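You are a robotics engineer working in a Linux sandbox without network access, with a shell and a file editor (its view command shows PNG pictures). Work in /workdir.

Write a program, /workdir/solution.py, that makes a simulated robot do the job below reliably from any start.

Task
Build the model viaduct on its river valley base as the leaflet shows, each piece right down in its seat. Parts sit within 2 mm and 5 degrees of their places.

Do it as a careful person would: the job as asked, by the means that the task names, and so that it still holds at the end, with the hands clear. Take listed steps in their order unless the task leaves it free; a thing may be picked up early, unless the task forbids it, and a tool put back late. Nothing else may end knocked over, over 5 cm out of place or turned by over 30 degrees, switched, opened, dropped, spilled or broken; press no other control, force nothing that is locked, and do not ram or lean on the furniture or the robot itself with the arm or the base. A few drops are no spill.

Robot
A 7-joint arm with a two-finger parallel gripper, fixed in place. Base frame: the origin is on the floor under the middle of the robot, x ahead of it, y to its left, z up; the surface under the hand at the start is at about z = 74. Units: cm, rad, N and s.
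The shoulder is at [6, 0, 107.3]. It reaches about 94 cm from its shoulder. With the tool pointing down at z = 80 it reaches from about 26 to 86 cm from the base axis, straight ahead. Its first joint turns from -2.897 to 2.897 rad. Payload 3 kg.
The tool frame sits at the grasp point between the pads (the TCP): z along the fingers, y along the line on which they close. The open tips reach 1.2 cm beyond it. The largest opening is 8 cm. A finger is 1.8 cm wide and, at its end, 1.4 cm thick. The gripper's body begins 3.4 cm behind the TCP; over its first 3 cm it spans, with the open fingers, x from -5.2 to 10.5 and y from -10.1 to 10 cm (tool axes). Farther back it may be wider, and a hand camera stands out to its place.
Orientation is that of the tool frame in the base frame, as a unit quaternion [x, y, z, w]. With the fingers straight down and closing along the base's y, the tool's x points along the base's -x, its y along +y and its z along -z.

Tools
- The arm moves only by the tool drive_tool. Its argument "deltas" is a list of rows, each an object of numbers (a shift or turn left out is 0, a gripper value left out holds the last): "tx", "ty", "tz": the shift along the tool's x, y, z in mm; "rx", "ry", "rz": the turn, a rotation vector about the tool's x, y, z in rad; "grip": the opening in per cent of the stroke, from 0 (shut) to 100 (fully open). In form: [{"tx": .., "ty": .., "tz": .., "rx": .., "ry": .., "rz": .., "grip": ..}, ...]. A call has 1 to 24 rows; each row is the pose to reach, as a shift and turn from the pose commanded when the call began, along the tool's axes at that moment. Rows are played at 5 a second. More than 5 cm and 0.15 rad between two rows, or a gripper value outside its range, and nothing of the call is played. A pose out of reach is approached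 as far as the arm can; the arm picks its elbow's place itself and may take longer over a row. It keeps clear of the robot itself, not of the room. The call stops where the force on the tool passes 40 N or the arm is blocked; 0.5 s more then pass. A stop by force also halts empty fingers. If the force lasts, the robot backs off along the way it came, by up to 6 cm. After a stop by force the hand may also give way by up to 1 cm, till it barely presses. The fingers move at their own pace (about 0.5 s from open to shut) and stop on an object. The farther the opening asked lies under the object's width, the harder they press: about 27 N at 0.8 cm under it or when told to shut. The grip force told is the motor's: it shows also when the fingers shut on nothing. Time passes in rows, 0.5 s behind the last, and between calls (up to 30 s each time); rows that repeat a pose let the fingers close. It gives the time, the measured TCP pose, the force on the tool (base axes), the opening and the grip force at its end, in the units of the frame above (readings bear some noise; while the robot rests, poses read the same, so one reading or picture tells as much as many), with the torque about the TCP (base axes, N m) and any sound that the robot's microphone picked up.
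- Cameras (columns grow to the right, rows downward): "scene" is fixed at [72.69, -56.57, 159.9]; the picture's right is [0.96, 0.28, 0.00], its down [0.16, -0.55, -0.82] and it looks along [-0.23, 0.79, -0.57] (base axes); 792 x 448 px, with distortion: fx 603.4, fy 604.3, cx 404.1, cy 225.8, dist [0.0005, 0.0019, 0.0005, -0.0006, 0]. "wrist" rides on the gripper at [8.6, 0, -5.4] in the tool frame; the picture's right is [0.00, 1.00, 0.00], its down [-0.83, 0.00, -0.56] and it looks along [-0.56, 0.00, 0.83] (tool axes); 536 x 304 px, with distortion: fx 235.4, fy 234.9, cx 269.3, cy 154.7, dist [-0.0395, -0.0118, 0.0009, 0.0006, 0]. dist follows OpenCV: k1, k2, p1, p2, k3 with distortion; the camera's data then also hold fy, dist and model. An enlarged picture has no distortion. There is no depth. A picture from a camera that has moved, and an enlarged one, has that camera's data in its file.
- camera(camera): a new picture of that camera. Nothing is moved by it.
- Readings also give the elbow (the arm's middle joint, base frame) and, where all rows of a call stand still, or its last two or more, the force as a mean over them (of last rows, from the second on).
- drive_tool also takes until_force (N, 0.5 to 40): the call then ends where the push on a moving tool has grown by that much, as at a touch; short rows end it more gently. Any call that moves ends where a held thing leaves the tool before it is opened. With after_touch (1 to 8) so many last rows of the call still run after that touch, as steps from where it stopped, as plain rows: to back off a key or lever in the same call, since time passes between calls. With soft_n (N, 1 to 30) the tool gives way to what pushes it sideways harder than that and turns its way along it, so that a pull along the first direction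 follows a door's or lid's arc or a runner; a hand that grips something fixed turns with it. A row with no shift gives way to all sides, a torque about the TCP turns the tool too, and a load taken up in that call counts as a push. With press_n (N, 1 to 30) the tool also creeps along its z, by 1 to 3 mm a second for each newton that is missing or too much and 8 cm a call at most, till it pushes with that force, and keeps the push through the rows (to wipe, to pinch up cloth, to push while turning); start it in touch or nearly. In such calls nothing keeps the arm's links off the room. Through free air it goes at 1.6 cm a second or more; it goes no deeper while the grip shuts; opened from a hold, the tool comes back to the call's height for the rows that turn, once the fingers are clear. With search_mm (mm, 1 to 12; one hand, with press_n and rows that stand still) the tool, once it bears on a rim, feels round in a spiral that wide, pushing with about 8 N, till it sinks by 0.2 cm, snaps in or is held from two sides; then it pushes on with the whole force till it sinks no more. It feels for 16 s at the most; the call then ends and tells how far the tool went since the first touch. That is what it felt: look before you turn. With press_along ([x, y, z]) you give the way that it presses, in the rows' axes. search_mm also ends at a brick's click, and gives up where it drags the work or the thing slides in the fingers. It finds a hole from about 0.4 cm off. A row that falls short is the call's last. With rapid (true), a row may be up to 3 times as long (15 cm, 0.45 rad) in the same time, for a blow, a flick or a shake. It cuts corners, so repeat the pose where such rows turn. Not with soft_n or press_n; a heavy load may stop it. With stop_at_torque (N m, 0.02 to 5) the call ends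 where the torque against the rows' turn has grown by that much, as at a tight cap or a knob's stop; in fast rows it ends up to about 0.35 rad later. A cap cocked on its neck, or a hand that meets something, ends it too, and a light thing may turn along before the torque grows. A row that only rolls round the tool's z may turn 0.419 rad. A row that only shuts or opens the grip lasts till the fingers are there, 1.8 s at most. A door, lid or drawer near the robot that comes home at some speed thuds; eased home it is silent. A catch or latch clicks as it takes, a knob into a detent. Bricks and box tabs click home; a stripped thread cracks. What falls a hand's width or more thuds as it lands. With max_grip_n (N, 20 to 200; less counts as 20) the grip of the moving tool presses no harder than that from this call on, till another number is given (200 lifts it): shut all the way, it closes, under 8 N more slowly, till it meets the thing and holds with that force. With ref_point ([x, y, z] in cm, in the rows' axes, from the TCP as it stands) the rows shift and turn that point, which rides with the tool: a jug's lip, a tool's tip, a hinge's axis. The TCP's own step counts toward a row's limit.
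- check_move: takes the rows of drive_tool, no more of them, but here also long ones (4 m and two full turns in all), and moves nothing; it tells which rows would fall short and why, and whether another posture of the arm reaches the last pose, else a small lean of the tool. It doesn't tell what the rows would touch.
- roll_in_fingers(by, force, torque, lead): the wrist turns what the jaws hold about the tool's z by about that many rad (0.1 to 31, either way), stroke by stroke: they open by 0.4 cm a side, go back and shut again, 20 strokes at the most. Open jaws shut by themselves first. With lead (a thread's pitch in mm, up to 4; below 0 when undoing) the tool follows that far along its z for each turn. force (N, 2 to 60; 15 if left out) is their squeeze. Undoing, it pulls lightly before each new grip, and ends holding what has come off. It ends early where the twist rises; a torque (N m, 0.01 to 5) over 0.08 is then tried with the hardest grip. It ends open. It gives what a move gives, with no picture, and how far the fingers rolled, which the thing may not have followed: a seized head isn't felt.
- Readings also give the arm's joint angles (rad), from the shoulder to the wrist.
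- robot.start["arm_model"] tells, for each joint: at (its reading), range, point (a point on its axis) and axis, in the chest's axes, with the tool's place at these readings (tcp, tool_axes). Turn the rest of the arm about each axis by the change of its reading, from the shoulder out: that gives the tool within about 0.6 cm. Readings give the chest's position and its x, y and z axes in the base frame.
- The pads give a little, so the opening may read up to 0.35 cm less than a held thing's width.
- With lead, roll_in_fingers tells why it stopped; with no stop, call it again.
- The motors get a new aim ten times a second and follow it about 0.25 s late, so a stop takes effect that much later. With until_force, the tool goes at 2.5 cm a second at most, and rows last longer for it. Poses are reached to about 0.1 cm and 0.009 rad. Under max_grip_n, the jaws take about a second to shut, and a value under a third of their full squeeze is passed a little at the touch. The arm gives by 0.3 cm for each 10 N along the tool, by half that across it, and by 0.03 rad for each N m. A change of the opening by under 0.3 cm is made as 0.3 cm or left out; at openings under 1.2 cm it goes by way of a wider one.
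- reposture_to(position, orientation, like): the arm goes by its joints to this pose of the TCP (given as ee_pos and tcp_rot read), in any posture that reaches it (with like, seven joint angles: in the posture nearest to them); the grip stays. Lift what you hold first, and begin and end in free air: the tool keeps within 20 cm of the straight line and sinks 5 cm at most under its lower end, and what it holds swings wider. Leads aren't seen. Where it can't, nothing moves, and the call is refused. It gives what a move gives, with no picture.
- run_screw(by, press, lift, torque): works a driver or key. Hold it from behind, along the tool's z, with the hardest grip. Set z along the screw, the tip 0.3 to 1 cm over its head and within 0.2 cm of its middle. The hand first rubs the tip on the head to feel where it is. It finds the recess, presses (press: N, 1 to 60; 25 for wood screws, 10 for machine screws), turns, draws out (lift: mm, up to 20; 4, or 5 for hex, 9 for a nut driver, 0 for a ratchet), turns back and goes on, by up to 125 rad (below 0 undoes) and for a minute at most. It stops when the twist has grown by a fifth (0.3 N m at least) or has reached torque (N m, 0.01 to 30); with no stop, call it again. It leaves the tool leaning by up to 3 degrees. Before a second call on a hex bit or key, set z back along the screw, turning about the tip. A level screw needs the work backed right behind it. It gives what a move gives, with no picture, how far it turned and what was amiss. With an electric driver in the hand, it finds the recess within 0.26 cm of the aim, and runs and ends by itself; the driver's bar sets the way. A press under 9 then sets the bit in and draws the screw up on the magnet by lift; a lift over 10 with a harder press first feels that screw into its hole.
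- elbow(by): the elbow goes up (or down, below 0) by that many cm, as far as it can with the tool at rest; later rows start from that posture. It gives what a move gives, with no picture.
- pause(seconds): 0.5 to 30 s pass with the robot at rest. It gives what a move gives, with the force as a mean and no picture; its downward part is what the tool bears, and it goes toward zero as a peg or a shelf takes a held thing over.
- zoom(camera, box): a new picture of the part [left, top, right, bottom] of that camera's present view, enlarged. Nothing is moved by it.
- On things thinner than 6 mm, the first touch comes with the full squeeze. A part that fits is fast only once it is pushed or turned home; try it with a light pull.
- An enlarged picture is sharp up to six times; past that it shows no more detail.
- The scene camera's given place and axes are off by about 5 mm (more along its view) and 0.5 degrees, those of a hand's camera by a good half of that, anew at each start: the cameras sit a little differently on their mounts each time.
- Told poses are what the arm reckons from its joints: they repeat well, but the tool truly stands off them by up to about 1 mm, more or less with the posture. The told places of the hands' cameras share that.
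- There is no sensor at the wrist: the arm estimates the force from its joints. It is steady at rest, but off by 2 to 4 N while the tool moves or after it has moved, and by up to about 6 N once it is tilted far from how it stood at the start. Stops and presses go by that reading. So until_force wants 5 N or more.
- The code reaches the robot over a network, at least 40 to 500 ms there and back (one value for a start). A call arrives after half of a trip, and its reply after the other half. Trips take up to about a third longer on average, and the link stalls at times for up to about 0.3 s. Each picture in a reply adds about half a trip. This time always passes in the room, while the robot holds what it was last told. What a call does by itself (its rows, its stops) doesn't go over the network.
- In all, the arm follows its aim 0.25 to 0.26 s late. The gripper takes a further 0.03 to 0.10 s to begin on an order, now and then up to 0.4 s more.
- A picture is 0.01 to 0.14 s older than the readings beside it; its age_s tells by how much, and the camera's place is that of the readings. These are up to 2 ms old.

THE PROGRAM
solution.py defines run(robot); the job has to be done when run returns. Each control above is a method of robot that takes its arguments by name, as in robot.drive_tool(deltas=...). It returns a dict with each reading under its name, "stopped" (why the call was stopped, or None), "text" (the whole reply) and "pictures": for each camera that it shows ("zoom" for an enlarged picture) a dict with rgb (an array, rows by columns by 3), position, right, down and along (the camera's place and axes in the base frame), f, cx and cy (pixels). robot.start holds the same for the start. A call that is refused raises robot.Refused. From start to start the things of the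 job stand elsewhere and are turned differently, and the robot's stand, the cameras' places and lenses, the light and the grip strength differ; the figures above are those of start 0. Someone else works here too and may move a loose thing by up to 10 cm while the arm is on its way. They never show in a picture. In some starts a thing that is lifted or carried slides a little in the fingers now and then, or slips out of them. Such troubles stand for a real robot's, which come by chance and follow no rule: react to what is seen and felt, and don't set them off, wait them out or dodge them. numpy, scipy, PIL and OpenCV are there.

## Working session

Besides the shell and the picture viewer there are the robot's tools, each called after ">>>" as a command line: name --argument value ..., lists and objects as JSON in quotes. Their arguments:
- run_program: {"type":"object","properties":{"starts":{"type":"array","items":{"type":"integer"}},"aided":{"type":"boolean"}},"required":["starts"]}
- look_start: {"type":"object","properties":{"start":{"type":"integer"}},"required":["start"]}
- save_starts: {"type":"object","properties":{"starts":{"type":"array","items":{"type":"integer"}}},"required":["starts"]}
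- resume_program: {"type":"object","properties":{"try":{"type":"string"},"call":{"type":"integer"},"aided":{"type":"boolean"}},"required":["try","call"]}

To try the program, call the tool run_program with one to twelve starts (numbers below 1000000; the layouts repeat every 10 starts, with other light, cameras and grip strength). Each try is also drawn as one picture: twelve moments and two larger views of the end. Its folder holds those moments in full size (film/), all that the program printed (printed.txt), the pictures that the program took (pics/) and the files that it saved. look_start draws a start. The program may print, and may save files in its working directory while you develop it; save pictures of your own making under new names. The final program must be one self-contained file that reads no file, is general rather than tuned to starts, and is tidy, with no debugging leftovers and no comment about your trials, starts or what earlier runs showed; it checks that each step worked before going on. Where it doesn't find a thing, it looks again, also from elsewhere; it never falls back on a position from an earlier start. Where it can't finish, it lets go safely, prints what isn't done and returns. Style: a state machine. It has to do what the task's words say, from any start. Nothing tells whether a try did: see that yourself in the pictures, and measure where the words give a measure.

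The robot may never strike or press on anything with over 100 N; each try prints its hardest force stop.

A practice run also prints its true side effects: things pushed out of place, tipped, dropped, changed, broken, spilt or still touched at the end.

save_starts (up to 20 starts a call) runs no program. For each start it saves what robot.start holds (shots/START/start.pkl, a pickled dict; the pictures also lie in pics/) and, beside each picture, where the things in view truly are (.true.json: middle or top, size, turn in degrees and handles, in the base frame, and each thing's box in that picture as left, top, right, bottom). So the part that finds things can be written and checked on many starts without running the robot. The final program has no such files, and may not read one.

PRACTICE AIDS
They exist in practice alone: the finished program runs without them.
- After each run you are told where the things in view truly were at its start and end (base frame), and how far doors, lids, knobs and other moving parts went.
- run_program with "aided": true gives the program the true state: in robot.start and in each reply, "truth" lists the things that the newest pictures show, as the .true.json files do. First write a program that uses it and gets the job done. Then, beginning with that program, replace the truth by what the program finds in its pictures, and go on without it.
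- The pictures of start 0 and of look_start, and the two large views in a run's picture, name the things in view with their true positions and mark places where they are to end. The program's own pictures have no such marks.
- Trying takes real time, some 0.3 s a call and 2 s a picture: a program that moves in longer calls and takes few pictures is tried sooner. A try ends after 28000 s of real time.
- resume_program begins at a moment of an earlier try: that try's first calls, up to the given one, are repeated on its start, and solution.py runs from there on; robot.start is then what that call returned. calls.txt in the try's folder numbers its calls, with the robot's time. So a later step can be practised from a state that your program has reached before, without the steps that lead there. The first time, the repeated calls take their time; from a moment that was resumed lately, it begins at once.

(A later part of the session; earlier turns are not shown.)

>>> run_program --starts '[140,141,142,143,144,145,146,147,148,149,150,151]'

```text
start 140: the program ran to its end; ended at 679 s after 379 calls; force stops 0; side effects: none; picture: runs/060_start140/film.png
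truly, at the start (base frame, cm): river valley base middle [45.3, 58.7, 76.2], turned -52.0 degrees; pier footing middle [53.0, 22.7, 76.1], turned -39.0 degrees; viaduct pier middle [61.0, 29.5, 77.6], turned -39.0 degrees; viaduct abutment middle [66.6, 37.8, 81.9], turned -39.0 degrees; pier footing middle [57.8, 18.8, 76.1], turned -39.0 degrees; viaduct pier middle [67.2, 24.5, 77.6], turned -39.0 degrees; viaduct abutment middle [73.8, 32.0, 81.9], turned -39.0 degrees; viaduct arch middle [4.5, 73.5, 77.9], turned -59.0 degrees; viaduct arch middle [13.5, 78.8, 77.9], turned -59.0 degrees; viaduct arch middle [22.4, 84.1, 77.9], turned -59.0 degrees; ballasted track middle [29.0, 43.1, 75.2], turned -45.0 degrees; brick parapet middle [22.8, 56.7, 76.0], turned -45.0 degrees; brick parapet middle [32.7, 46.8, 76.0], turned -45.0 degrees; brick parapet middle [42.6, 36.9, 76.0], turned -45.0 degrees; brick parapet middle [25.3, 59.3, 76.0], turned -45.0 degrees; brick parapet middle [35.2, 49.4, 76.0], turned -45.0 degrees
truly, at the end (base frame, cm): river valley base middle [45.3, 58.7, 76.2], turned -52.0 degrees; pier footing middle [43.5, 64.2, 76.9], turned -52.0 degrees; viaduct pier middle [43.5, 64.1, 80.6], turned -52.0 degrees; viaduct abutment middle [36.1, 73.5, 84.9], turned 128.0 degrees; pier footing middle [50.2, 55.7, 76.9], turned -52.0 degrees; viaduct pier middle [50.3, 55.7, 80.6], turned -51.0 degrees; viaduct abutment middle [57.6, 46.3, 84.9], turned -52.0 degrees; viaduct arch middle [40.2, 68.4, 86.4], turned -52.0 degrees; viaduct arch middle [53.6, 51.4, 86.4], turned -51.0 degrees; viaduct arch middle [46.9, 59.9, 86.4], turned -51.0 degrees; ballasted track middle [46.9, 59.9, 90.3], turned -52.0 degrees; brick parapet middle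 [42.0, 69.8, 90.5], turned -51.0 degrees; brick parapet middle [48.7, 61.3, 90.5], turned -52.0 degrees; brick parapet middle [45.1, 58.4, 90.5], turned -51.0 degrees; brick parapet middle [55.4, 52.9, 90.5], turned -51.0 degrees; brick parapet middle [38.3, 67.0, 90.5], turned -51.0 degrees
The viaduct is built.
built 17 calls 379 clock 679 real 1186

start 141: the program ran to its end; ended at 657 s after 400 calls; force stops 0; side effects: none; picture: runs/060_start141/film.png
truly, at the start (base frame, cm): river valley base middle [44.2, 58.6, 76.2], turned -50.0 degrees; pier footing middle [51.0, 24.0, 76.1], turned -44.0 degrees; viaduct pier middle [59.6, 30.0, 77.6], turned -44.0 degrees; viaduct abutment middle [66.0, 37.8, 81.9], turned -44.0 degrees; pier footing middle [55.5, 19.7, 76.1], turned -44.0 degrees; viaduct pier middle [65.4, 24.5, 77.6], turned -44.0 degrees; viaduct abutment middle [72.6, 31.4, 81.9], turned -44.0 degrees; viaduct arch middle [5.2, 72.2, 77.9], turned -54.0 degrees; viaduct arch middle [13.6, 78.4, 77.9], turned -54.0 degrees; viaduct arch middle [22.0, 84.6, 77.9], turned -54.0 degrees; ballasted track middle [29.5, 41.9, 75.2], turned -45.0 degrees; brick parapet middle [23.2, 55.5, 76.0], turned -45.0 degrees; brick parapet middle [33.1, 45.6, 76.0], turned -45.0 degrees; brick parapet middle [43.0, 35.7, 76.0], turned -45.0 degrees; brick parapet middle [25.8, 58.0, 76.0], turned -45.0 degrees; brick parapet middle [35.7, 48.1, 76.0], turned -45.0 degrees
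truly, at the end (base frame, cm): river valley base middle [44.2, 58.6, 76.2], turned -50.0 degrees; pier footing middle [42.3, 64.0, 76.9], turned -50.0 degrees; viaduct pier middle [42.3, 64.0, 80.6], turned -50.0 degrees; viaduct abutment middle [34.7, 73.2, 84.9], turned 130.0 degrees; pier footing middle [49.2, 55.7, 76.9], turned -50.0 degrees; viaduct pier middle [49.2, 55.7, 80.6], turned -50.0 degrees; viaduct abutment middle [56.8, 46.6, 84.9], turned -50.0 degrees; viaduct arch middle [38.9, 68.2, 86.4], turned -50.0 degrees; viaduct arch middle [45.8, 59.9, 86.4], turned -50.0 degrees; viaduct arch middle [52.7, 51.6, 86.4], turned -50.0 degrees; ballasted track middle [45.7, 59.9, 90.3], turned -50.0 degrees; brick parapet middle [40.7, 69.6, 90.5], turned -50.0 degrees; brick parapet middle [47.6, 61.4, 90.5], turned -50.0 degrees; brick parapet middle [44.0, 58.4, 90.5], turned 130.0 degrees; brick parapet middle [54.5, 53.0, 90.5], turned -50.0 degrees; brick parapet middle [37.1, 66.7, 90.5], turned -50.0 degrees
The viaduct is built.
built 17 calls 400 clock 656 real 1138 11:the parapet slipped out

start 142: the program ran to its end; ended at 631 s after 377 calls; force stops 0; side effects: none; picture: runs/060_start142/film.png
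truly, at the start (base frame, cm): river valley base middle [44.6, 60.1, 76.2], turned -41.0 degrees; pier footing middle [50.1, 22.7, 76.1], turned -42.0 degrees; viaduct pier middle [58.5, 28.9, 77.6], turned -42.0 degrees; viaduct abutment middle [64.6, 36.9, 81.9], turned -42.0 degrees; pier footing middle [54.7, 18.5, 76.1], turned -42.0 degrees; viaduct pier middle [64.4, 23.5, 77.6], turned -42.0 degrees; viaduct abutment middle [71.4, 30.7, 81.9], turned -42.0 degrees; viaduct arch middle [6.4, 68.5, 77.9], turned -40.0 degrees; viaduct arch middle [13.1, 76.4, 77.9], turned -40.0 degrees; viaduct arch middle [19.9, 84.4, 77.9], turned -40.0 degrees; ballasted track middle [29.4, 42.0, 75.2], turned -39.0 degrees; brick parapet middle [21.7, 54.9, 76.0], turned -39.0 degrees; brick parapet middle [32.6, 46.1, 76.0], turned -39.0 degrees; brick parapet middle [43.5, 37.3, 76.0], turned -39.0 degrees; brick parapet middle [24.0, 57.7, 76.0], turned -39.0 degrees; brick parapet middle [34.9, 48.9, 76.0], turned -39.0 degrees
truly, at the end (base frame, cm): river valley base middle [44.6, 60.1, 76.2], turned -41.0 degrees; pier footing middle [41.8, 65.1, 76.9], turned -41.0 degrees; viaduct pier middle [41.8, 65.1, 80.6], turned -41.0 degrees; viaduct abutment middle [32.9, 72.9, 84.9], turned 139.0 degrees; pier footing middle [50.0, 58.0, 76.9], turned -41.0 degrees; viaduct pier middle [50.0, 58.0, 80.6], turned -41.0 degrees; viaduct abutment middle [59.0, 50.2, 84.9], turned -41.0 degrees; viaduct arch middle [37.8, 68.7, 86.4], turned -41.0 degrees; viaduct arch middle [54.1, 54.5, 86.4], turned 139.0 degrees; viaduct arch middle [45.9, 61.5, 86.4], turned -41.0 degrees; ballasted track middle [45.9, 61.5, 90.3], turned -41.0 degrees; brick parapet middle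 [39.3, 70.4, 90.5], turned -41.0 degrees; brick parapet middle [47.4, 63.3, 90.5], turned -41.0 degrees; brick parapet middle [52.6, 52.7, 90.5], turned -41.0 degrees; brick parapet middle [55.6, 56.2, 90.5], turned 139.0 degrees; brick parapet middle [36.3, 66.9, 90.5], turned -41.0 degrees
The viaduct is built.
built 17 calls 377 clock 631 real 1182

start 143: the program ran to its end; ended at 620 s after 380 calls; force stops 0; side effects: none; picture: runs/060_start143/film.png
truly, at the start (base frame, cm): river valley base middle [44.4, 58.6, 76.2], turned -47.0 degrees; pier footing middle [52.0, 26.1, 76.1], turned -48.0 degrees; viaduct pier middle [61.0, 31.5, 77.6], turned -48.0 degrees; viaduct abutment middle [67.9, 38.7, 81.9], turned -48.0 degrees; pier footing middle [56.1, 21.5, 76.1], turned -48.0 degrees; viaduct pier middle [66.3, 25.5, 77.6], turned -48.0 degrees; viaduct abutment middle [74.1, 31.9, 81.9], turned -48.0 degrees; viaduct arch middle [4.7, 70.9, 77.9], turned -48.0 degrees; viaduct arch middle [12.4, 77.9, 77.9], turned -48.0 degrees; viaduct arch middle [20.1, 84.9, 77.9], turned -48.0 degrees; ballasted track middle [29.3, 43.7, 75.2], turned -46.0 degrees; brick parapet middle [23.4, 57.5, 76.0], turned -46.0 degrees; brick parapet middle [33.1, 47.3, 76.0], turned -46.0 degrees; brick parapet middle [42.8, 37.2, 76.0], turned -46.0 degrees; brick parapet middle [26.1, 59.9, 76.0], turned -46.0 degrees; brick parapet middle [35.7, 49.8, 76.0], turned -46.0 degrees
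truly, at the end (base frame, cm): river valley base middle [44.4, 58.6, 76.2], turned -47.0 degrees; pier footing middle [42.3, 63.9, 76.9], turned -47.0 degrees; viaduct pier middle [42.3, 64.0, 80.6], turned -47.0 degrees; viaduct abutment middle [34.2, 72.7, 84.9], turned 133.0 degrees; pier footing middle [49.6, 56.0, 76.9], turned -47.0 degrees; viaduct pier middle [49.6, 56.0, 80.6], turned -47.0 degrees; viaduct abutment middle [57.7, 47.2, 84.9], turned -47.0 degrees; viaduct arch middle [38.6, 68.0, 86.4], turned -47.0 degrees; viaduct arch middle [53.3, 52.0, 86.4], turned -47.0 degrees; viaduct arch middle [45.9, 60.0, 86.4], turned -47.0 degrees; ballasted track middle [46.0, 59.9, 90.3], turned -47.0 degrees; brick parapet middle [40.3, 69.6, 90.5], turned -47.0 degrees; brick parapet middle [47.7, 61.6, 90.5], turned -47.0 degrees; brick parapet middle [51.6, 50.4, 90.5], turned -47.0 degrees; brick parapet middle [55.0, 53.6, 90.5], turned -47.0 degrees; brick parapet middle [36.9, 66.4, 90.5], turned -47.0 degrees
The viaduct is built.
built 17 calls 380 clock 620 real 1118 9:the track has left its seat

start 144: the program ran to its end; ended at 752 s after 414 calls; force stops 0; side effects: none; picture: runs/060_start144/film.png
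truly, at the start (base frame, cm): river valley base middle [45.0, 59.3, 76.2], turned -50.0 degrees; pier footing middle [52.2, 21.7, 76.1], turned -36.0 degrees; viaduct pier middle [59.9, 28.9, 77.6], turned -36.0 degrees; viaduct abutment middle [65.2, 37.4, 81.9], turned -36.0 degrees; pier footing middle [57.3, 18.1, 76.1], turned -36.0 degrees; viaduct pier middle [66.4, 24.2, 77.6], turned -36.0 degrees; viaduct abutment middle [72.6, 32.0, 81.9], turned -36.0 degrees; viaduct arch middle [0.8, 75.9, 77.9], turned -63.0 degrees; viaduct arch middle [10.1, 80.6, 77.9], turned -63.0 degrees; viaduct arch middle [19.3, 85.4, 77.9], turned -63.0 degrees; ballasted track middle [28.1, 43.9, 75.2], turned -49.0 degrees; brick parapet middle [22.8, 57.8, 76.0], turned -49.0 degrees; brick parapet middle [32.0, 47.3, 76.0], turned -49.0 degrees; brick parapet middle [41.2, 36.7, 76.0], turned -49.0 degrees; brick parapet middle [25.5, 60.2, 76.0], turned -49.0 degrees; brick parapet middle [34.7, 49.6, 76.0], turned -49.0 degrees
truly, at the end (base frame, cm): river valley base middle [45.0, 59.4, 76.2], turned -50.0 degrees; pier footing middle [43.1, 64.8, 76.9], turned -50.0 degrees; viaduct pier middle [43.1, 64.8, 80.6], turned -50.0 degrees; viaduct abutment middle [35.5, 73.9, 84.9], turned 130.0 degrees; pier footing middle [50.0, 56.5, 76.9], turned -50.0 degrees; viaduct pier middle [50.0, 56.5, 80.6], turned -50.0 degrees; viaduct abutment middle [57.7, 47.4, 84.9], turned -50.0 degrees; viaduct arch middle [39.6, 68.9, 86.4], turned -50.0 degrees; viaduct arch middle [53.5, 52.4, 86.4], turned -50.0 degrees; viaduct arch middle [46.5, 60.7, 86.4], turned -50.0 degrees; ballasted track middle [46.6, 60.7, 90.3], turned -50.0 degrees; brick parapet middle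 [41.4, 70.4, 90.5], turned -50.0 degrees; brick parapet middle [48.3, 62.2, 90.5], turned -50.0 degrees; brick parapet middle [51.7, 50.9, 90.5], turned -50.0 degrees; brick parapet middle [55.3, 53.8, 90.5], turned -50.0 degrees; brick parapet middle [37.8, 67.5, 90.5], turned -50.0 degrees
The viaduct is built.
built 17 calls 414 clock 752 real 1334 9:the track slipped out; 9:no track can be taken

start 145: the program ran to its end; ended at 684 s after 375 calls; force stops 0; side effects: none; picture: runs/060_start145/film.png
truly, at the start (base frame, cm): river valley base middle [45.1, 57.9, 76.2], turned -40.0 degrees; pier footing middle [51.9, 25.2, 76.1], turned -46.0 degrees; viaduct pier middle [60.7, 31.0, 77.6], turned -46.0 degrees; viaduct abutment middle [67.3, 38.5, 81.9], turned -46.0 degrees; pier footing middle [56.2, 20.8, 76.1], turned -46.0 degrees; viaduct pier middle [66.2, 25.3, 77.6], turned -46.0 degrees; viaduct abutment middle [73.7, 32.0, 81.9], turned -46.0 degrees; viaduct arch middle [7.0, 73.6, 77.9], turned -54.0 degrees; viaduct arch middle [15.3, 79.7, 77.9], turned -54.0 degrees; viaduct arch middle [23.7, 85.9, 77.9], turned -54.0 degrees; ballasted track middle [28.0, 43.3, 75.2], turned -46.0 degrees; brick parapet middle [21.9, 57.0, 76.0], turned -46.0 degrees; brick parapet middle [31.7, 47.0, 76.0], turned -46.0 degrees; brick parapet middle [41.5, 37.0, 76.0], turned -46.0 degrees; brick parapet middle [24.5, 59.5, 76.0], turned -46.0 degrees; brick parapet middle [34.3, 49.5, 76.0], turned -46.0 degrees
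truly, at the end (base frame, cm): river valley base middle [45.1, 57.9, 76.2], turned -40.0 degrees; pier footing middle [42.2, 62.9, 76.9], turned -40.0 degrees; viaduct pier middle [42.2, 62.9, 80.6], turned -40.0 degrees; viaduct abutment middle [33.0, 70.5, 84.9], turned 140.0 degrees; pier footing middle [50.5, 56.0, 76.9], turned -40.0 degrees; viaduct pier middle [50.5, 56.0, 80.6], turned -40.0 degrees; viaduct abutment middle [59.7, 48.4, 84.9], turned -40.0 degrees; viaduct arch middle [38.0, 66.4, 86.4], turned -40.0 degrees; viaduct arch middle [46.3, 59.5, 86.4], turned -40.0 degrees; viaduct arch middle [54.7, 52.5, 86.4], turned 141.0 degrees; ballasted track middle [46.3, 59.4, 90.3], turned -40.0 degrees; brick parapet middle [39.5, 68.2, 90.5], turned -40.0 degrees; brick parapet middle [47.8, 61.2, 90.5], turned -40.0 degrees; brick parapet middle [53.2, 50.7, 90.5], turned 140.0 degrees; brick parapet middle [56.2, 54.3, 90.5], turned 141.0 degrees; brick parapet middle [36.5, 64.6, 90.5], turned -40.0 degrees
The viaduct is built.
built 17 calls 375 clock 684 real 1173

start 146: the program ran to its end; ended at 772 s after 452 calls; force stops 0; side effects: none; picture: runs/060_start146/film.png
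truly, at the start (base frame, cm): river valley base middle [44.6, 59.4, 76.2], turned -41.0 degrees; pier footing middle [49.9, 24.9, 76.1], turned -47.0 degrees; viaduct pier middle [58.8, 30.4, 77.6], turned -47.0 degrees; viaduct abutment middle [65.6, 37.8, 81.9], turned -47.0 degrees; pier footing middle [54.1, 20.3, 76.1], turned -47.0 degrees; viaduct pier middle [64.3, 24.5, 77.6], turned -47.0 degrees; viaduct abutment middle [71.9, 31.1, 81.9], turned -47.0 degrees; viaduct arch middle [6.7, 72.3, 77.9], turned -50.0 degrees; viaduct arch middle [14.6, 79.0, 77.9], turned -50.0 degrees; viaduct arch middle [22.6, 85.8, 77.9], turned -50.0 degrees; ballasted track middle [29.0, 43.1, 75.2], turned -45.0 degrees; brick parapet middle [22.8, 56.7, 76.0], turned -45.0 degrees; brick parapet middle [32.7, 46.8, 76.0], turned -45.0 degrees; brick parapet middle [42.6, 36.9, 76.0], turned -45.0 degrees; brick parapet middle [25.3, 59.3, 76.0], turned -45.0 degrees; brick parapet middle [35.2, 49.4, 76.0], turned -45.0 degrees
truly, at the end (base frame, cm): river valley base middle [44.6, 59.5, 76.2], turned -41.0 degrees; pier footing middle [41.9, 64.5, 76.9], turned -42.0 degrees; viaduct pier middle [41.9, 64.5, 80.6], turned -42.0 degrees; viaduct abutment middle [33.0, 72.4, 84.9], turned 139.0 degrees; pier footing middle [50.0, 57.4, 76.9], turned -41.0 degrees; viaduct pier middle [50.0, 57.4, 80.6], turned -41.0 degrees; viaduct abutment middle [58.9, 49.5, 84.9], turned -41.0 degrees; viaduct arch middle [37.8, 68.1, 86.4], turned -41.0 degrees; viaduct arch middle [46.0, 60.9, 86.4], turned -42.0 degrees; viaduct arch middle [54.0, 53.8, 86.4], turned 139.0 degrees; ballasted track middle [45.9, 60.9, 90.3], turned -41.0 degrees; brick parapet middle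 [39.4, 69.8, 90.5], turned -41.0 degrees; brick parapet middle [47.5, 62.6, 90.5], turned -42.0 degrees; brick parapet middle [52.5, 52.0, 90.5], turned 139.0 degrees; brick parapet middle [55.6, 55.5, 90.5], turned 139.0 degrees; brick parapet middle [36.3, 66.4, 90.5], turned -42.0 degrees
The viaduct is built.
built 17 calls 452 clock 772 real 1338 1:the pier footing slipped out; 6:the arch does not go down into its seat; 15:the parapet does not go down into its seat

start 147: the program ran to its end; ended at 607 s after 377 calls; force stops 0; side effects: none; picture: runs/060_start147/film.png
truly, at the start (base frame, cm): river valley base middle [45.9, 58.3, 76.2], turned -40.0 degrees; pier footing middle [52.1, 25.2, 76.1], turned -45.0 degrees; viaduct pier middle [60.8, 31.1, 77.6], turned -45.0 degrees; viaduct abutment middle [67.3, 38.7, 81.9], turned -45.0 degrees; pier footing middle [56.5, 20.9, 76.1], turned -45.0 degrees; viaduct pier middle [66.5, 25.5, 77.6], turned -45.0 degrees; viaduct abutment middle [73.8, 32.2, 81.9], turned -45.0 degrees; viaduct arch middle [7.5, 69.0, 77.9], turned -47.0 degrees; viaduct arch middle [15.1, 76.1, 77.9], turned -47.0 degrees; viaduct arch middle [22.7, 83.2, 77.9], turned -47.0 degrees; ballasted track middle [29.9, 41.8, 75.2], turned -44.0 degrees; brick parapet middle [23.4, 55.2, 76.0], turned -44.0 degrees; brick parapet middle [33.5, 45.5, 76.0], turned -44.0 degrees; brick parapet middle [43.6, 35.8, 76.0], turned -44.0 degrees; brick parapet middle [25.9, 57.8, 76.0], turned -44.0 degrees; brick parapet middle [36.0, 48.1, 76.0], turned -44.0 degrees
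truly, at the end (base frame, cm): river valley base middle [45.9, 58.3, 76.2], turned -40.0 degrees; pier footing middle [43.0, 63.3, 76.9], turned -40.0 degrees; viaduct pier middle [43.1, 63.3, 80.6], turned -40.0 degrees; viaduct abutment middle [33.9, 70.9, 84.9], turned 140.0 degrees; pier footing middle [51.3, 56.4, 76.9], turned -40.0 degrees; viaduct pier middle [51.4, 56.4, 80.6], turned -40.0 degrees; viaduct abutment middle [60.5, 48.8, 84.9], turned -40.0 degrees; viaduct arch middle [38.9, 66.8, 86.4], turned -40.0 degrees; viaduct arch middle [55.5, 52.9, 86.4], turned 140.0 degrees; viaduct arch middle [47.3, 59.9, 86.4], turned -40.0 degrees; ballasted track middle [47.2, 59.8, 90.3], turned -40.0 degrees; brick parapet middle [40.4, 68.6, 90.5], turned -40.0 degrees; brick parapet middle [48.8, 61.6, 90.5], turned -40.0 degrees; brick parapet middle [54.1, 51.1, 90.5], turned -39.0 degrees; brick parapet middle [57.0, 54.7, 90.5], turned 140.0 degrees; brick parapet middle [37.5, 65.0, 90.5], turned -40.0 degrees
The viaduct is built.
built 17 calls 377 clock 607 real 1112

start 148: the program ran to its end; ended at 584 s after 373 calls; force stops 0; side effects: none; picture: runs/060_start148/film.png
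truly, at the start (base frame, cm): river valley base middle [44.8, 58.1, 76.2], turned -43.0 degrees; pier footing middle [51.8, 24.3, 76.1], turned -44.0 degrees; viaduct pier middle [60.3, 30.4, 77.6], turned -44.0 degrees; viaduct abutment middle [66.7, 38.1, 81.9], turned -44.0 degrees; pier footing middle [56.3, 20.0, 76.1], turned -44.0 degrees; viaduct pier middle [66.1, 24.8, 77.6], turned -44.0 degrees; viaduct abutment middle [73.3, 31.8, 81.9], turned -44.0 degrees; viaduct arch middle [4.8, 70.7, 77.9], turned -50.0 degrees; viaduct arch middle [12.8, 77.4, 77.9], turned -50.0 degrees; viaduct arch middle [20.8, 84.1, 77.9], turned -50.0 degrees; ballasted track middle [28.9, 44.8, 75.2], turned -45.0 degrees; brick parapet middle [22.6, 58.3, 76.0], turned -45.0 degrees; brick parapet middle [32.6, 48.5, 76.0], turned -45.0 degrees; brick parapet middle [42.6, 38.6, 76.0], turned -45.0 degrees; brick parapet middle [25.1, 60.8, 76.0], turned -45.0 degrees; brick parapet middle [35.1, 51.0, 76.0], turned -45.0 degrees
truly, at the end (base frame, cm): river valley base middle [44.8, 58.1, 76.2], turned -43.0 degrees; pier footing middle [42.2, 63.3, 76.9], turned -43.0 degrees; viaduct pier middle [42.3, 63.3, 80.6], turned -43.0 degrees; viaduct abutment middle [33.5, 71.3, 84.9], turned 137.0 degrees; pier footing middle [50.2, 55.9, 76.9], turned -43.0 degrees; viaduct pier middle [50.2, 55.9, 80.6], turned -43.0 degrees; viaduct abutment middle [58.9, 47.8, 84.9], turned -43.0 degrees; viaduct arch middle [38.3, 66.9, 86.4], turned -43.0 degrees; viaduct arch middle [54.2, 52.2, 86.4], turned -43.0 degrees; viaduct arch middle [46.3, 59.6, 86.4], turned -43.0 degrees; ballasted track middle [46.2, 59.5, 90.3], turned -43.0 degrees; brick parapet middle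 [55.8, 53.9, 90.5], turned -43.0 degrees; brick parapet middle [39.8, 68.7, 90.5], turned -43.0 degrees; brick parapet middle [52.6, 50.5, 90.5], turned -43.0 degrees; brick parapet middle [47.9, 61.3, 90.5], turned -43.0 degrees; brick parapet middle [36.7, 65.2, 90.5], turned -43.0 degrees
The viaduct is built.
built 17 calls 373 clock 584 real 1067

start 149: the program ran to its end; ended at 620 s after 408 calls; force stops 0; side effects: none; picture: runs/060_start149/film.png
truly, at the start (base frame, cm): river valley base middle [42.9, 57.8, 76.2], turned -44.0 degrees; pier footing middle [52.4, 25.2, 76.1], turned -43.0 degrees; viaduct pier middle [60.8, 31.4, 77.6], turned -43.0 degrees; viaduct abutment middle [67.0, 39.3, 81.9], turned -43.0 degrees; pier footing middle [56.9, 21.0, 76.1], turned -43.0 degrees; viaduct pier middle [66.7, 26.0, 77.6], turned -43.0 degrees; viaduct abutment middle [73.8, 33.1, 81.9], turned -43.0 degrees; viaduct arch middle [6.6, 71.8, 77.9], turned -53.0 degrees; viaduct arch middle [14.9, 78.1, 77.9], turned -53.0 degrees; viaduct arch middle [23.1, 84.4, 77.9], turned -53.0 degrees; ballasted track middle [29.0, 43.1, 75.2], turned -45.0 degrees; brick parapet middle [22.8, 56.7, 76.0], turned -45.0 degrees; brick parapet middle [32.7, 46.8, 76.0], turned -45.0 degrees; brick parapet middle [42.6, 36.9, 76.0], turned -45.0 degrees; brick parapet middle [25.3, 59.3, 76.0], turned -45.0 degrees; brick parapet middle [35.2, 49.4, 76.0], turned -45.0 degrees
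truly, at the end (base frame, cm): river valley base middle [42.9, 57.9, 76.2], turned -44.0 degrees; pier footing middle [40.4, 63.0, 76.9], turned -44.0 degrees; viaduct pier middle [40.4, 63.0, 80.6], turned -44.0 degrees; viaduct abutment middle [31.9, 71.3, 84.9], turned 136.0 degrees; pier footing middle [48.2, 55.6, 76.9], turned -44.0 degrees; viaduct pier middle [48.2, 55.6, 80.6], turned -44.0 degrees; viaduct abutment middle [56.8, 47.3, 84.9], turned -44.0 degrees; viaduct arch middle [36.5, 66.8, 86.4], turned -44.0 degrees; viaduct arch middle [44.4, 59.3, 86.4], turned -44.0 degrees; viaduct arch middle [52.1, 51.8, 86.4], turned -44.0 degrees; ballasted track middle [44.3, 59.2, 90.3], turned -44.0 degrees; brick parapet middle [53.8, 53.4, 90.5], turned -44.0 degrees; brick parapet middle [38.2, 68.4, 90.5], turned -44.0 degrees; brick parapet middle [50.6, 50.1, 90.5], turned -44.0 degrees; brick parapet middle [46.0, 61.0, 90.5], turned -44.0 degrees; brick parapet middle [34.9, 65.1, 90.5], turned -43.0 degrees
The viaduct is built.
built 17 calls 408 clock 620 real 1139 2:the pier does not go down into its seat

start 150: the program ran to its end; ended at 939 s after 491 calls; force stops 0; side effects: via parapet5 is still touched; picture: runs/060_start150/film.png
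truly, at the start (base frame, cm): river valley base middle [45.3, 58.7, 76.2], turned -52.0 degrees; pier footing middle [53.0, 22.7, 76.1], turned -39.0 degrees; viaduct pier middle [61.0, 29.5, 77.6], turned -39.0 degrees; viaduct abutment middle [66.6, 37.8, 81.9], turned -39.0 degrees; pier footing middle [57.8, 18.8, 76.1], turned -39.0 degrees; viaduct pier middle [67.2, 24.5, 77.6], turned -39.0 degrees; viaduct abutment middle [73.8, 32.0, 81.9], turned -39.0 degrees; viaduct arch middle [4.5, 73.5, 77.9], turned -59.0 degrees; viaduct arch middle [13.5, 78.8, 77.9], turned -59.0 degrees; viaduct arch middle [22.4, 84.1, 77.9], turned -59.0 degrees; ballasted track middle [29.0, 43.1, 75.2], turned -45.0 degrees; brick parapet middle [22.8, 56.7, 76.0], turned -45.0 degrees; brick parapet middle [32.7, 46.8, 76.0], turned -45.0 degrees; brick parapet middle [42.6, 36.9, 76.0], turned -45.0 degrees; brick parapet middle [25.3, 59.3, 76.0], turned -45.0 degrees; brick parapet middle [35.2, 49.4, 76.0], turned -45.0 degrees
truly, at the end (base frame, cm): river valley base middle [45.3, 58.7, 76.2], turned -52.0 degrees; pier footing middle [43.5, 64.1, 76.9], turned -52.0 degrees; viaduct pier middle [43.5, 64.1, 80.6], turned -51.0 degrees; viaduct abutment middle [36.1, 73.5, 84.9], turned 128.0 degrees; pier footing middle [50.2, 55.7, 76.9], turned -52.0 degrees; viaduct pier middle [50.2, 55.7, 80.6], turned -52.0 degrees; viaduct abutment middle [57.6, 46.3, 84.9], turned -52.0 degrees; viaduct arch middle [40.1, 68.4, 86.4], turned -52.0 degrees; viaduct arch middle [53.6, 51.5, 86.4], turned -52.0 degrees; viaduct arch middle [46.8, 59.9, 86.4], turned -51.0 degrees; ballasted track middle [46.8, 60.0, 90.3], turned -52.0 degrees; brick parapet middle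 [48.6, 61.4, 90.5], turned -51.0 degrees; brick parapet middle [41.9, 69.8, 90.5], turned -52.0 degrees; brick parapet middle [51.8, 50.0, 90.5], turned -52.0 degrees; brick parapet middle [38.3, 67.0, 90.5], turned -52.0 degrees; brick parapet middle [55.4, 52.9, 90.5], turned -52.0 degrees
built 15 calls 491 clock 938 real 1624 9:the track slipped out; 9:the track does not go down into its seat; 10:the parapet could not be gripped; 10:the parapet could not be gripped; 11:the parapet could not be gripped; 11:the parapet could not be gripped; 12:the parapet could not be gripped; 12:the parapet could not be gripped; 12:the parapet could not be gripped; 12:the parapet could not be gripped; 12:the part keeps moving; 14:the parapet could not be gripped; 14:the parapet had to be pushed free; 15:the part keeps moving; 15:the parapet does not go down into its seat

start 151: the program ran to its end; ended at 834 s after 428 calls; force stops 0; side effects: none; picture: runs/060_start151/film.png
truly, at the start (base frame, cm): river valley base middle [44.2, 58.6, 76.2], turned -50.0 degrees; pier footing middle [51.0, 24.0, 76.1], turned -44.0 degrees; viaduct pier middle [59.6, 30.0, 77.6], turned -44.0 degrees; viaduct abutment middle [66.0, 37.8, 81.9], turned -44.0 degrees; pier footing middle [55.5, 19.7, 76.1], turned -44.0 degrees; viaduct pier middle [65.4, 24.5, 77.6], turned -44.0 degrees; viaduct abutment middle [72.6, 31.4, 81.9], turned -44.0 degrees; viaduct arch middle [5.2, 72.2, 77.9], turned -54.0 degrees; viaduct arch middle [13.6, 78.4, 77.9], turned -54.0 degrees; viaduct arch middle [22.0, 84.6, 77.9], turned -54.0 degrees; ballasted track middle [29.5, 41.9, 75.2], turned -45.0 degrees; brick parapet middle [23.2, 55.5, 76.0], turned -45.0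 degrees; brick parapet middle [33.1, 45.6, 76.0], turned -45.0 degrees; brick parapet middle [43.0, 35.7, 76.0], turned -45.0 degrees; brick parapet middle [25.8, 58.0, 76.0], turned -45.0 degrees; brick parapet middle [35.7, 48.1, 76.0], turned -45.0 degrees
truly, at the end (base frame, cm): river valley base middle [44.2, 58.6, 76.2], turned -50.0 degrees; pier footing middle [42.3, 64.1, 76.9], turned -50.0 degrees; viaduct pier middle [42.3, 64.1, 80.6], turned -50.0 degrees; viaduct abutment middle [34.6, 73.2, 84.9], turned 130.0 degrees; pier footing middle [49.2, 55.8, 76.9], turned -50.0 degrees; viaduct pier middle [49.2, 55.8, 80.6], turned -50.0 degrees; viaduct abutment middle [56.8, 46.6, 84.9], turned -50.0 degrees; viaduct arch middle [38.8, 68.2, 86.4], turned -50.0 degrees; viaduct arch middle [45.8, 59.9, 86.4], turned -50.0 degrees; viaduct arch middle [52.7, 51.6, 86.4], turned -50.0 degrees; ballasted track middle [45.8, 59.8, 90.3], turned -50.0 degrees; brick parapet middle [40.6, 69.7, 90.5], turned -50.0 degrees; brick parapet middle [47.6, 61.4, 90.5], turned -50.0 degrees; brick parapet middle [51.0, 50.1, 90.5], turned 130.0 degrees; brick parapet middle [54.5, 53.0, 90.5], turned -50.0 degrees; brick parapet middle [37.0, 66.8, 90.5], turned -50.0 degrees
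The viaduct is built.
built 17 calls 428 clock 834 real 1373 6:the arch slipped out; 16:the hut slipped out
```

```bash
cd /workdir; python3 dev/q.py 060_start150 "LOOK_AT_END" 125 | cut -c1-150 | grep -v "L... base"
```

```text
LOOK_AT_END b9 
   #199 n=15  -> [41.04 31.11 83.07] yaw-45.2 lean0.1 F[0.7 -0.2 1.1] gap7.60/0  
   L120 track q=0.59 d=[-0.01 0.02 -0.01] r=[0.0 -0.0 0.1] (+1, best 0.60)
APPROACH b9 track step 9 at [29.01 43.16 74.58] lean 0 open [5.2 5.2]
   #201 n=8  -> [28.98 43.15 80.40] yaw-44.8 lean0.2 F[1.0 -0.1 0.6] gap5.20/0  
   L122 track q=0.82 d=[0 0.03 0.02] r=[0.0 -0.1 -0.1]
GRASP b9 
   #203 n=10 uf8 -> [29.08 43.14 76.03] yaw-44.8 lean0.1 F[-0.2 0.1 0.3] gap5.20/0  
   #204 n=2  -> [29.07 43.13 76.04] yaw-44.8 lean0.2 F[0.3 -0.3 0.5] gap3.38/22  
   L123 track q=0.91 d=[0 0.02 0.03] r=[0.2 0.0 0.2]
CARRY b9 
   #206 n=3  -> [29.08 43.12 77.51] yaw-44.8 lean0.2 F[1.0 -1.1 -0.4] gap3.38/22  
   #207 n=12  -> [34.60 48.19 90.17] yaw-47.0 lean0.1 F[0.4 0.1 -0.8] gap0/17 STOP row 6: the held thing left the tool; the commanded p
!! SETBACK the track slipped out
SEEK b9 
   #208 n=3  -> [34.55 48.16 94.96] yaw-47.0 lean0.0 F[-0.5 -0.6 0.7] gap0/17  
   #209 n=2  -> [34.53 48.18 94.96] yaw-47.0 lean0.0 F[-0.4 -0.2 0.8] gap8.00/0  
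   #210 n=13  -> [43.69 50.51 96.00] yaw14.4 lean0.3 F[-1.2 -0.4 0.2] gap8.00/0  
   #212 n=18  -> [36.90 39.13 96.02] yaw-75.9 lean0.1 F[-0.2 0.3 1.3] gap8.00/0  
   #214 n=20  -> [25.30 47.46 96.03] yaw-175.8 lean0.0 F[1.6 -0.3 0.3] gap8.00/0  
   L124 parapet q=0.25 d=[0.09 1.02 0] r=[-0.0 0.0 0.0] (+13, best 0.78 after d=[-0.03 0 0.01] r=[0.0 0.0 -0.1])
   L138 track q=0.09 d=[0 -0.21 -0.02] r=[0.4 0.2 -2.7] (+4, best 0.38 after d=[0 -0.01 -0.01] r=[0.2 -0.1 0.0])
   S143
   search track spots=0 views=3: [31.91 45.37 76.04]135.7TILT29
   S144
   search parapet spots=0 views=3: 
SELECT b9 
   LOOSE track[31.7 45.1 76.6] lie0 up29
SEEK b9 
   #216 n=1  -> [25.29 47.44 98.02] yaw-175.6 lean0.0 F[0.1 0.0 0.7] gap8.00/0  
   #217 n=2  -> [25.29 47.45 97.98] yaw-175.6 lean0.1 F[0.3 0.1 0.6] gap8.00/0  
   #218 n=9  -> [33.30 43.43 98.99] yaw145.1 lean0.2 F[-0.6 -0.1 0.2] gap8.00/0  
   #220 n=16  -> [34.62 28.89 98.96] yaw-134.5 lean0.3 F[0.3 0.6 0.4] gap8.00/0  
   #222 n=18  -> [50.77 28.93 98.99] yaw-44.7 lean0.1 F[-0.7 -0.1 0.6] gap8.00/0  
   #224 n=16  -> [52.39 42.68 99.02] yaw30.1 lean0.2 F[1.4 -0.6 -0.1] gap8.00/0  
   L145 parapet q=0.48 d=[0 0.01 -0.01] r=[0.0 0.0 0.1] (+7, best 0.74 after d=[0.02 -0.01 0.01] r=[-0.0 -0.0 0.0])
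   L153 track q=0.35 d=[0.25 0.22 -0.18] r=[-0.1 -0.3 0.5] (+5, best 0.37)
   S159
   search parapet spots=0 views=4: [43.73 37.47 75.19]135.2
SELECT b9 
   LOOSE track[31.4 45.2 76.4] lie0 up29
LOOK_AT_END b9 
   #226 n=24  -> [43.68 33.36 87.98] yaw-43.8 lean29.5 F[1.8 -0.6 0.6] gap8.00/0  
   #227 n=2  -> [43.56 33.46 84.19] yaw-43.7 lean29.3 F[1.6 -0.4 -0.1] gap8.00/0  
   L160 track q=0.43 d=[0.50 -0.10 -0.01] r=[0.1 0.1 -0.2] (+5, best 0.51 after d=[0.49 -0.14 0.04] r=[3.0 0.4 -0.5])
APPROACH b9 track step 9 at [31.32 45.91 75.90] lean 0 open [5.2 5.2]
   #229 n=11  -> [26.08 50.54 79.74] yaw-44.9 lean11.8 F[0.6 -0.4 -0.2] gap5.20/0  
   L166 track q=0.35 d=[0.01 -0.25 -0.14] r=[0.4 1.4 -0.8] (+5, best 0.47)
GRASP b9 
   #231 n=7 uf8 -> [26.20 50.74 77.09] yaw-45.4 lean11.1 F[0.7 -1.0 0.4] gap5.20/0  
   #232 n=2  -> [26.19 50.74 77.08] yaw-45.4 lean11.1 F[0.3 -1.5 0.8] gap3.23/22  
   L172 track q=0.29 d=[0 0.08 0] r=[0.1 -0.1 -0.2] (+3, best 0.60 after d=[0 0.18 0.50] r=[0.0 -0.3 -0.1])
CARRY b9 
   #234 n=3  -> [26.20 50.78 78.59] yaw-45.3 lean11.3 F[0.5 0.0 -1.2] gap3.23/23  
   #235 n=12  -> [42.76 65.53 95.08] yaw-52.0 lean0.2 F[0.9 -0.2 -0.2] gap3.23/22  
ALIGN b9 
   L177 track q=0.78 d=[0 0.01 0.06] r=[-0.4 0.3 -0.1]
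   #238 n=7 uf9 -> [42.84 65.67 93.60] yaw-52.1 lean0.2 F[-0.8 -0.4 -0.2] gap3.20/22 STOP row 7: the force on the tool changed by as mu
BACK_OFF b9 
   #239 n=5  -> [42.80 65.61 97.33] yaw-51.6 lean0.2 F[0.3 0.5 -1.5] gap3.20/22  
!! SETBACK the track does not go down into its seat
LOOK_ASIDE b9 
   #240 n=5  -> [37.20 61.23 98.32] yaw-51.6 lean0.2 F[0.7 -0.3 -0.1] gap3.20/22  
   L179 track q=0.51 d=[0 0.01 0.08] r=[0.1 -0.7 0.1] (+1, best 0.64)
PUT_BACK b9 
CARRY b9 
   #243 n=3  -> [37.34 61.23 99.92] yaw-51.6 lean0.2 F[1.1 -0.1 -1.4] gap3.20/22  
   #244 n=10  -> [22.51 49.45 81.50] yaw-45.3 lean1.1 F[1.0 0.3 -0.1] gap3.20/22  
SET_DOWN b9 
   L181 track q=0.58 d=[0 -0.01 0.02] r=[0.1 0.0 0.0] (+7, best 0.58)
   #246 n=9 uf8 -> [22.53 49.45 78.25] yaw-45.3 lean0.8 F[0.5 -1.2 -0.8] gap3.20/22  
   #247 n=4 uf8 -> [22.51 49.50 76.91] yaw-45.3 lean0.8 F[0.3 -0.7 -0.2] gap3.20/22  
   #248 n=10 uf6 -> [22.55 49.52 76.71] yaw-45.4 lean0.8 F[-0.1 -0.2 1.6] gap3.20/22 STOP row 5: the force on the tool changed by as mu
RELEASE b9 
   #249 n=2  -> [22.55 49.52 76.70] yaw-45.4 lean0.8 F[-0.3 0.0 0.9] gap3.90/0  
   #250 n=5 uf12 -> [22.50 49.59 76.07] yaw-45.4 lean0.8 F[0.1 -0.6 0.9] gap3.90/0  
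   #251 n=2  -> [22.50 49.59 76.08] yaw-45.4 lean0.8 F[0.1 -0.6 0.9] gap5.20/0  
   #252 n=5  -> [22.49 49.52 80.36] yaw-45.4 lean0.8 F[0.5 -0.2 -0.8] gap5.20/0  
VERIFY b9 
   L189 track q=0.48 d=[-0.05 -0.31 0.02] r=[-0.0 0.1 -0.3] (+1, best 0.65)
SELECT b9 
LOOK_AT_END b9 
   #255 n=11  -> [39.68 32.50 83.03] yaw-45.0 lean0.1 F[-0.2 -0.4 0.2] gap5.20/0  
   L191 track q=0.63 d=[-0.30 -0.04 -0.01] r=[-0.0 0.0 0.0] (+1, best 0.64)
APPROACH b9 track step 9 at [27.86 44.30 74.59] lean 0 open [5.2 5.2]
   #257 n=8  -> [27.92 44.36 78.92] yaw-45.0 lean0.3 F[-0.1 0.0 0.4] gap5.20/0  
   L193 track q=0.88 d=[0 0.04 0.01] r=[-0.0 0.1 -0.0]
GRASP b9 
   #259 n=7 uf8 -> [27.85 44.28 75.97] yaw-45.0 lean0.3 F[-0.3 0.0 1.2] gap5.20/0  
   #260 n=2  -> [27.81 44.31 76.01] yaw-45.2 lean0.3 F[-0.1 -0.8 1.9] gap3.35/22  
   L194 track q=0.91 d=[0 0.02 0.03] r=[0.2 -0.0 0.1]
CARRY b9 
   #262 n=3  -> [27.84 44.23 77.55] yaw-45.1 lean0.3 F[0.1 -0.9 -1.9] gap3.38/22  
   #263 n=12  -> [46.93 59.95 94.70] yaw-51.3 lean0.1 F[-0.1 -1.3 -0.9] gap3.38/22  
ALIGN b9 
   L196 track q=0.90 d=[0 0 0.01] r=[0.2 -0.0 -0.0]
   #266 n=2 uf8 -> [46.82 59.89 94.84] yaw-51.8 lean0.3 F[0.5 0.7 -0.9] gap3.38/22  
   L198 track q=0.86 d=[0 0 -0.01] r=[0.2 -0.1 0.0]
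   #269 n=8 uf9 -> [46.83 59.96 92.36] yaw-51.8 lean0.4 F[0.0 -0.2 0.2] gap3.38/22  
   L200 track q=0.84 d=[0 0 0.01] r=[-0.1 -0.0 -0.0]
INSERT b9 
   #272 n=6 uf10 -> [46.93 59.96 91.39] yaw-51.7 lean0.3 F[0.3 -0.1 -0.2] gap3.38/22  
   #273 n=7 uf14.0 -> [46.90 59.92 91.11] yaw-51.6 lean0.3 F[0.3 -1.6 0.3] gap3.38/22 STOP row 7: the force on the tool changed by as m
RELEASE b9 
   #274 n=2  -> [46.93 59.98 91.06] yaw-51.6 lean0.3 F[1.3 -0.9 -0.5] gap5.17/0  
   #275 n=4  -> [46.95 59.97 93.99] yaw-51.6 lean0.3 F[0.5 -1.3 0.6] gap5.17/0  
VERIFY b9 
   #276 n=20  -> [37.22 71.71 96.33] yaw-141.6 lean11.2 F[0.2 -0.7 0.6] gap5.17/0  
   L202 track q=0.52 d=[0 0.04 -0.04] r=[0.4 0.3 0.2] (+3, best 0.52)
   #279 n=11  -> [55.98 47.56 96.16] yaw-141.6 lean11.2 F[0.1 0.6 -1.1] gap5.17/0  
   L207 track q=0.55 d=[0.03 0.07 -0.06] r=[0.3 -0.1 -0.1] (+3, best 0.55)
SELECT b10 
APPROACH b10 parapet step 10 at [22.73 56.81 75.18] lean 8 open [2.4 2.4]
   #282 n=24  -> [22.76 56.89 86.98] yaw-45.0 lean8.1 F[1.2 -0.3 0.9] gap2.38/0  
   #283 n=3  -> [22.72 56.83 80.53] yaw-44.9 lean8.1 F[0.1 -0.5 1.1] gap2.38/0  
   L211 parapet q=0.39 d=[0.01 0.06 0.01] r=[-0.0 -0.0 -0.2] (+5, best 0.40)
GRASP b10 
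   #285 n=7 uf8 -> [22.87 56.87 78.50] yaw-44.9 lean7.9 F[1.2 -1.5 4.0] gap2.38/0 STOP row 7: the force on the tool changed by as much 
```

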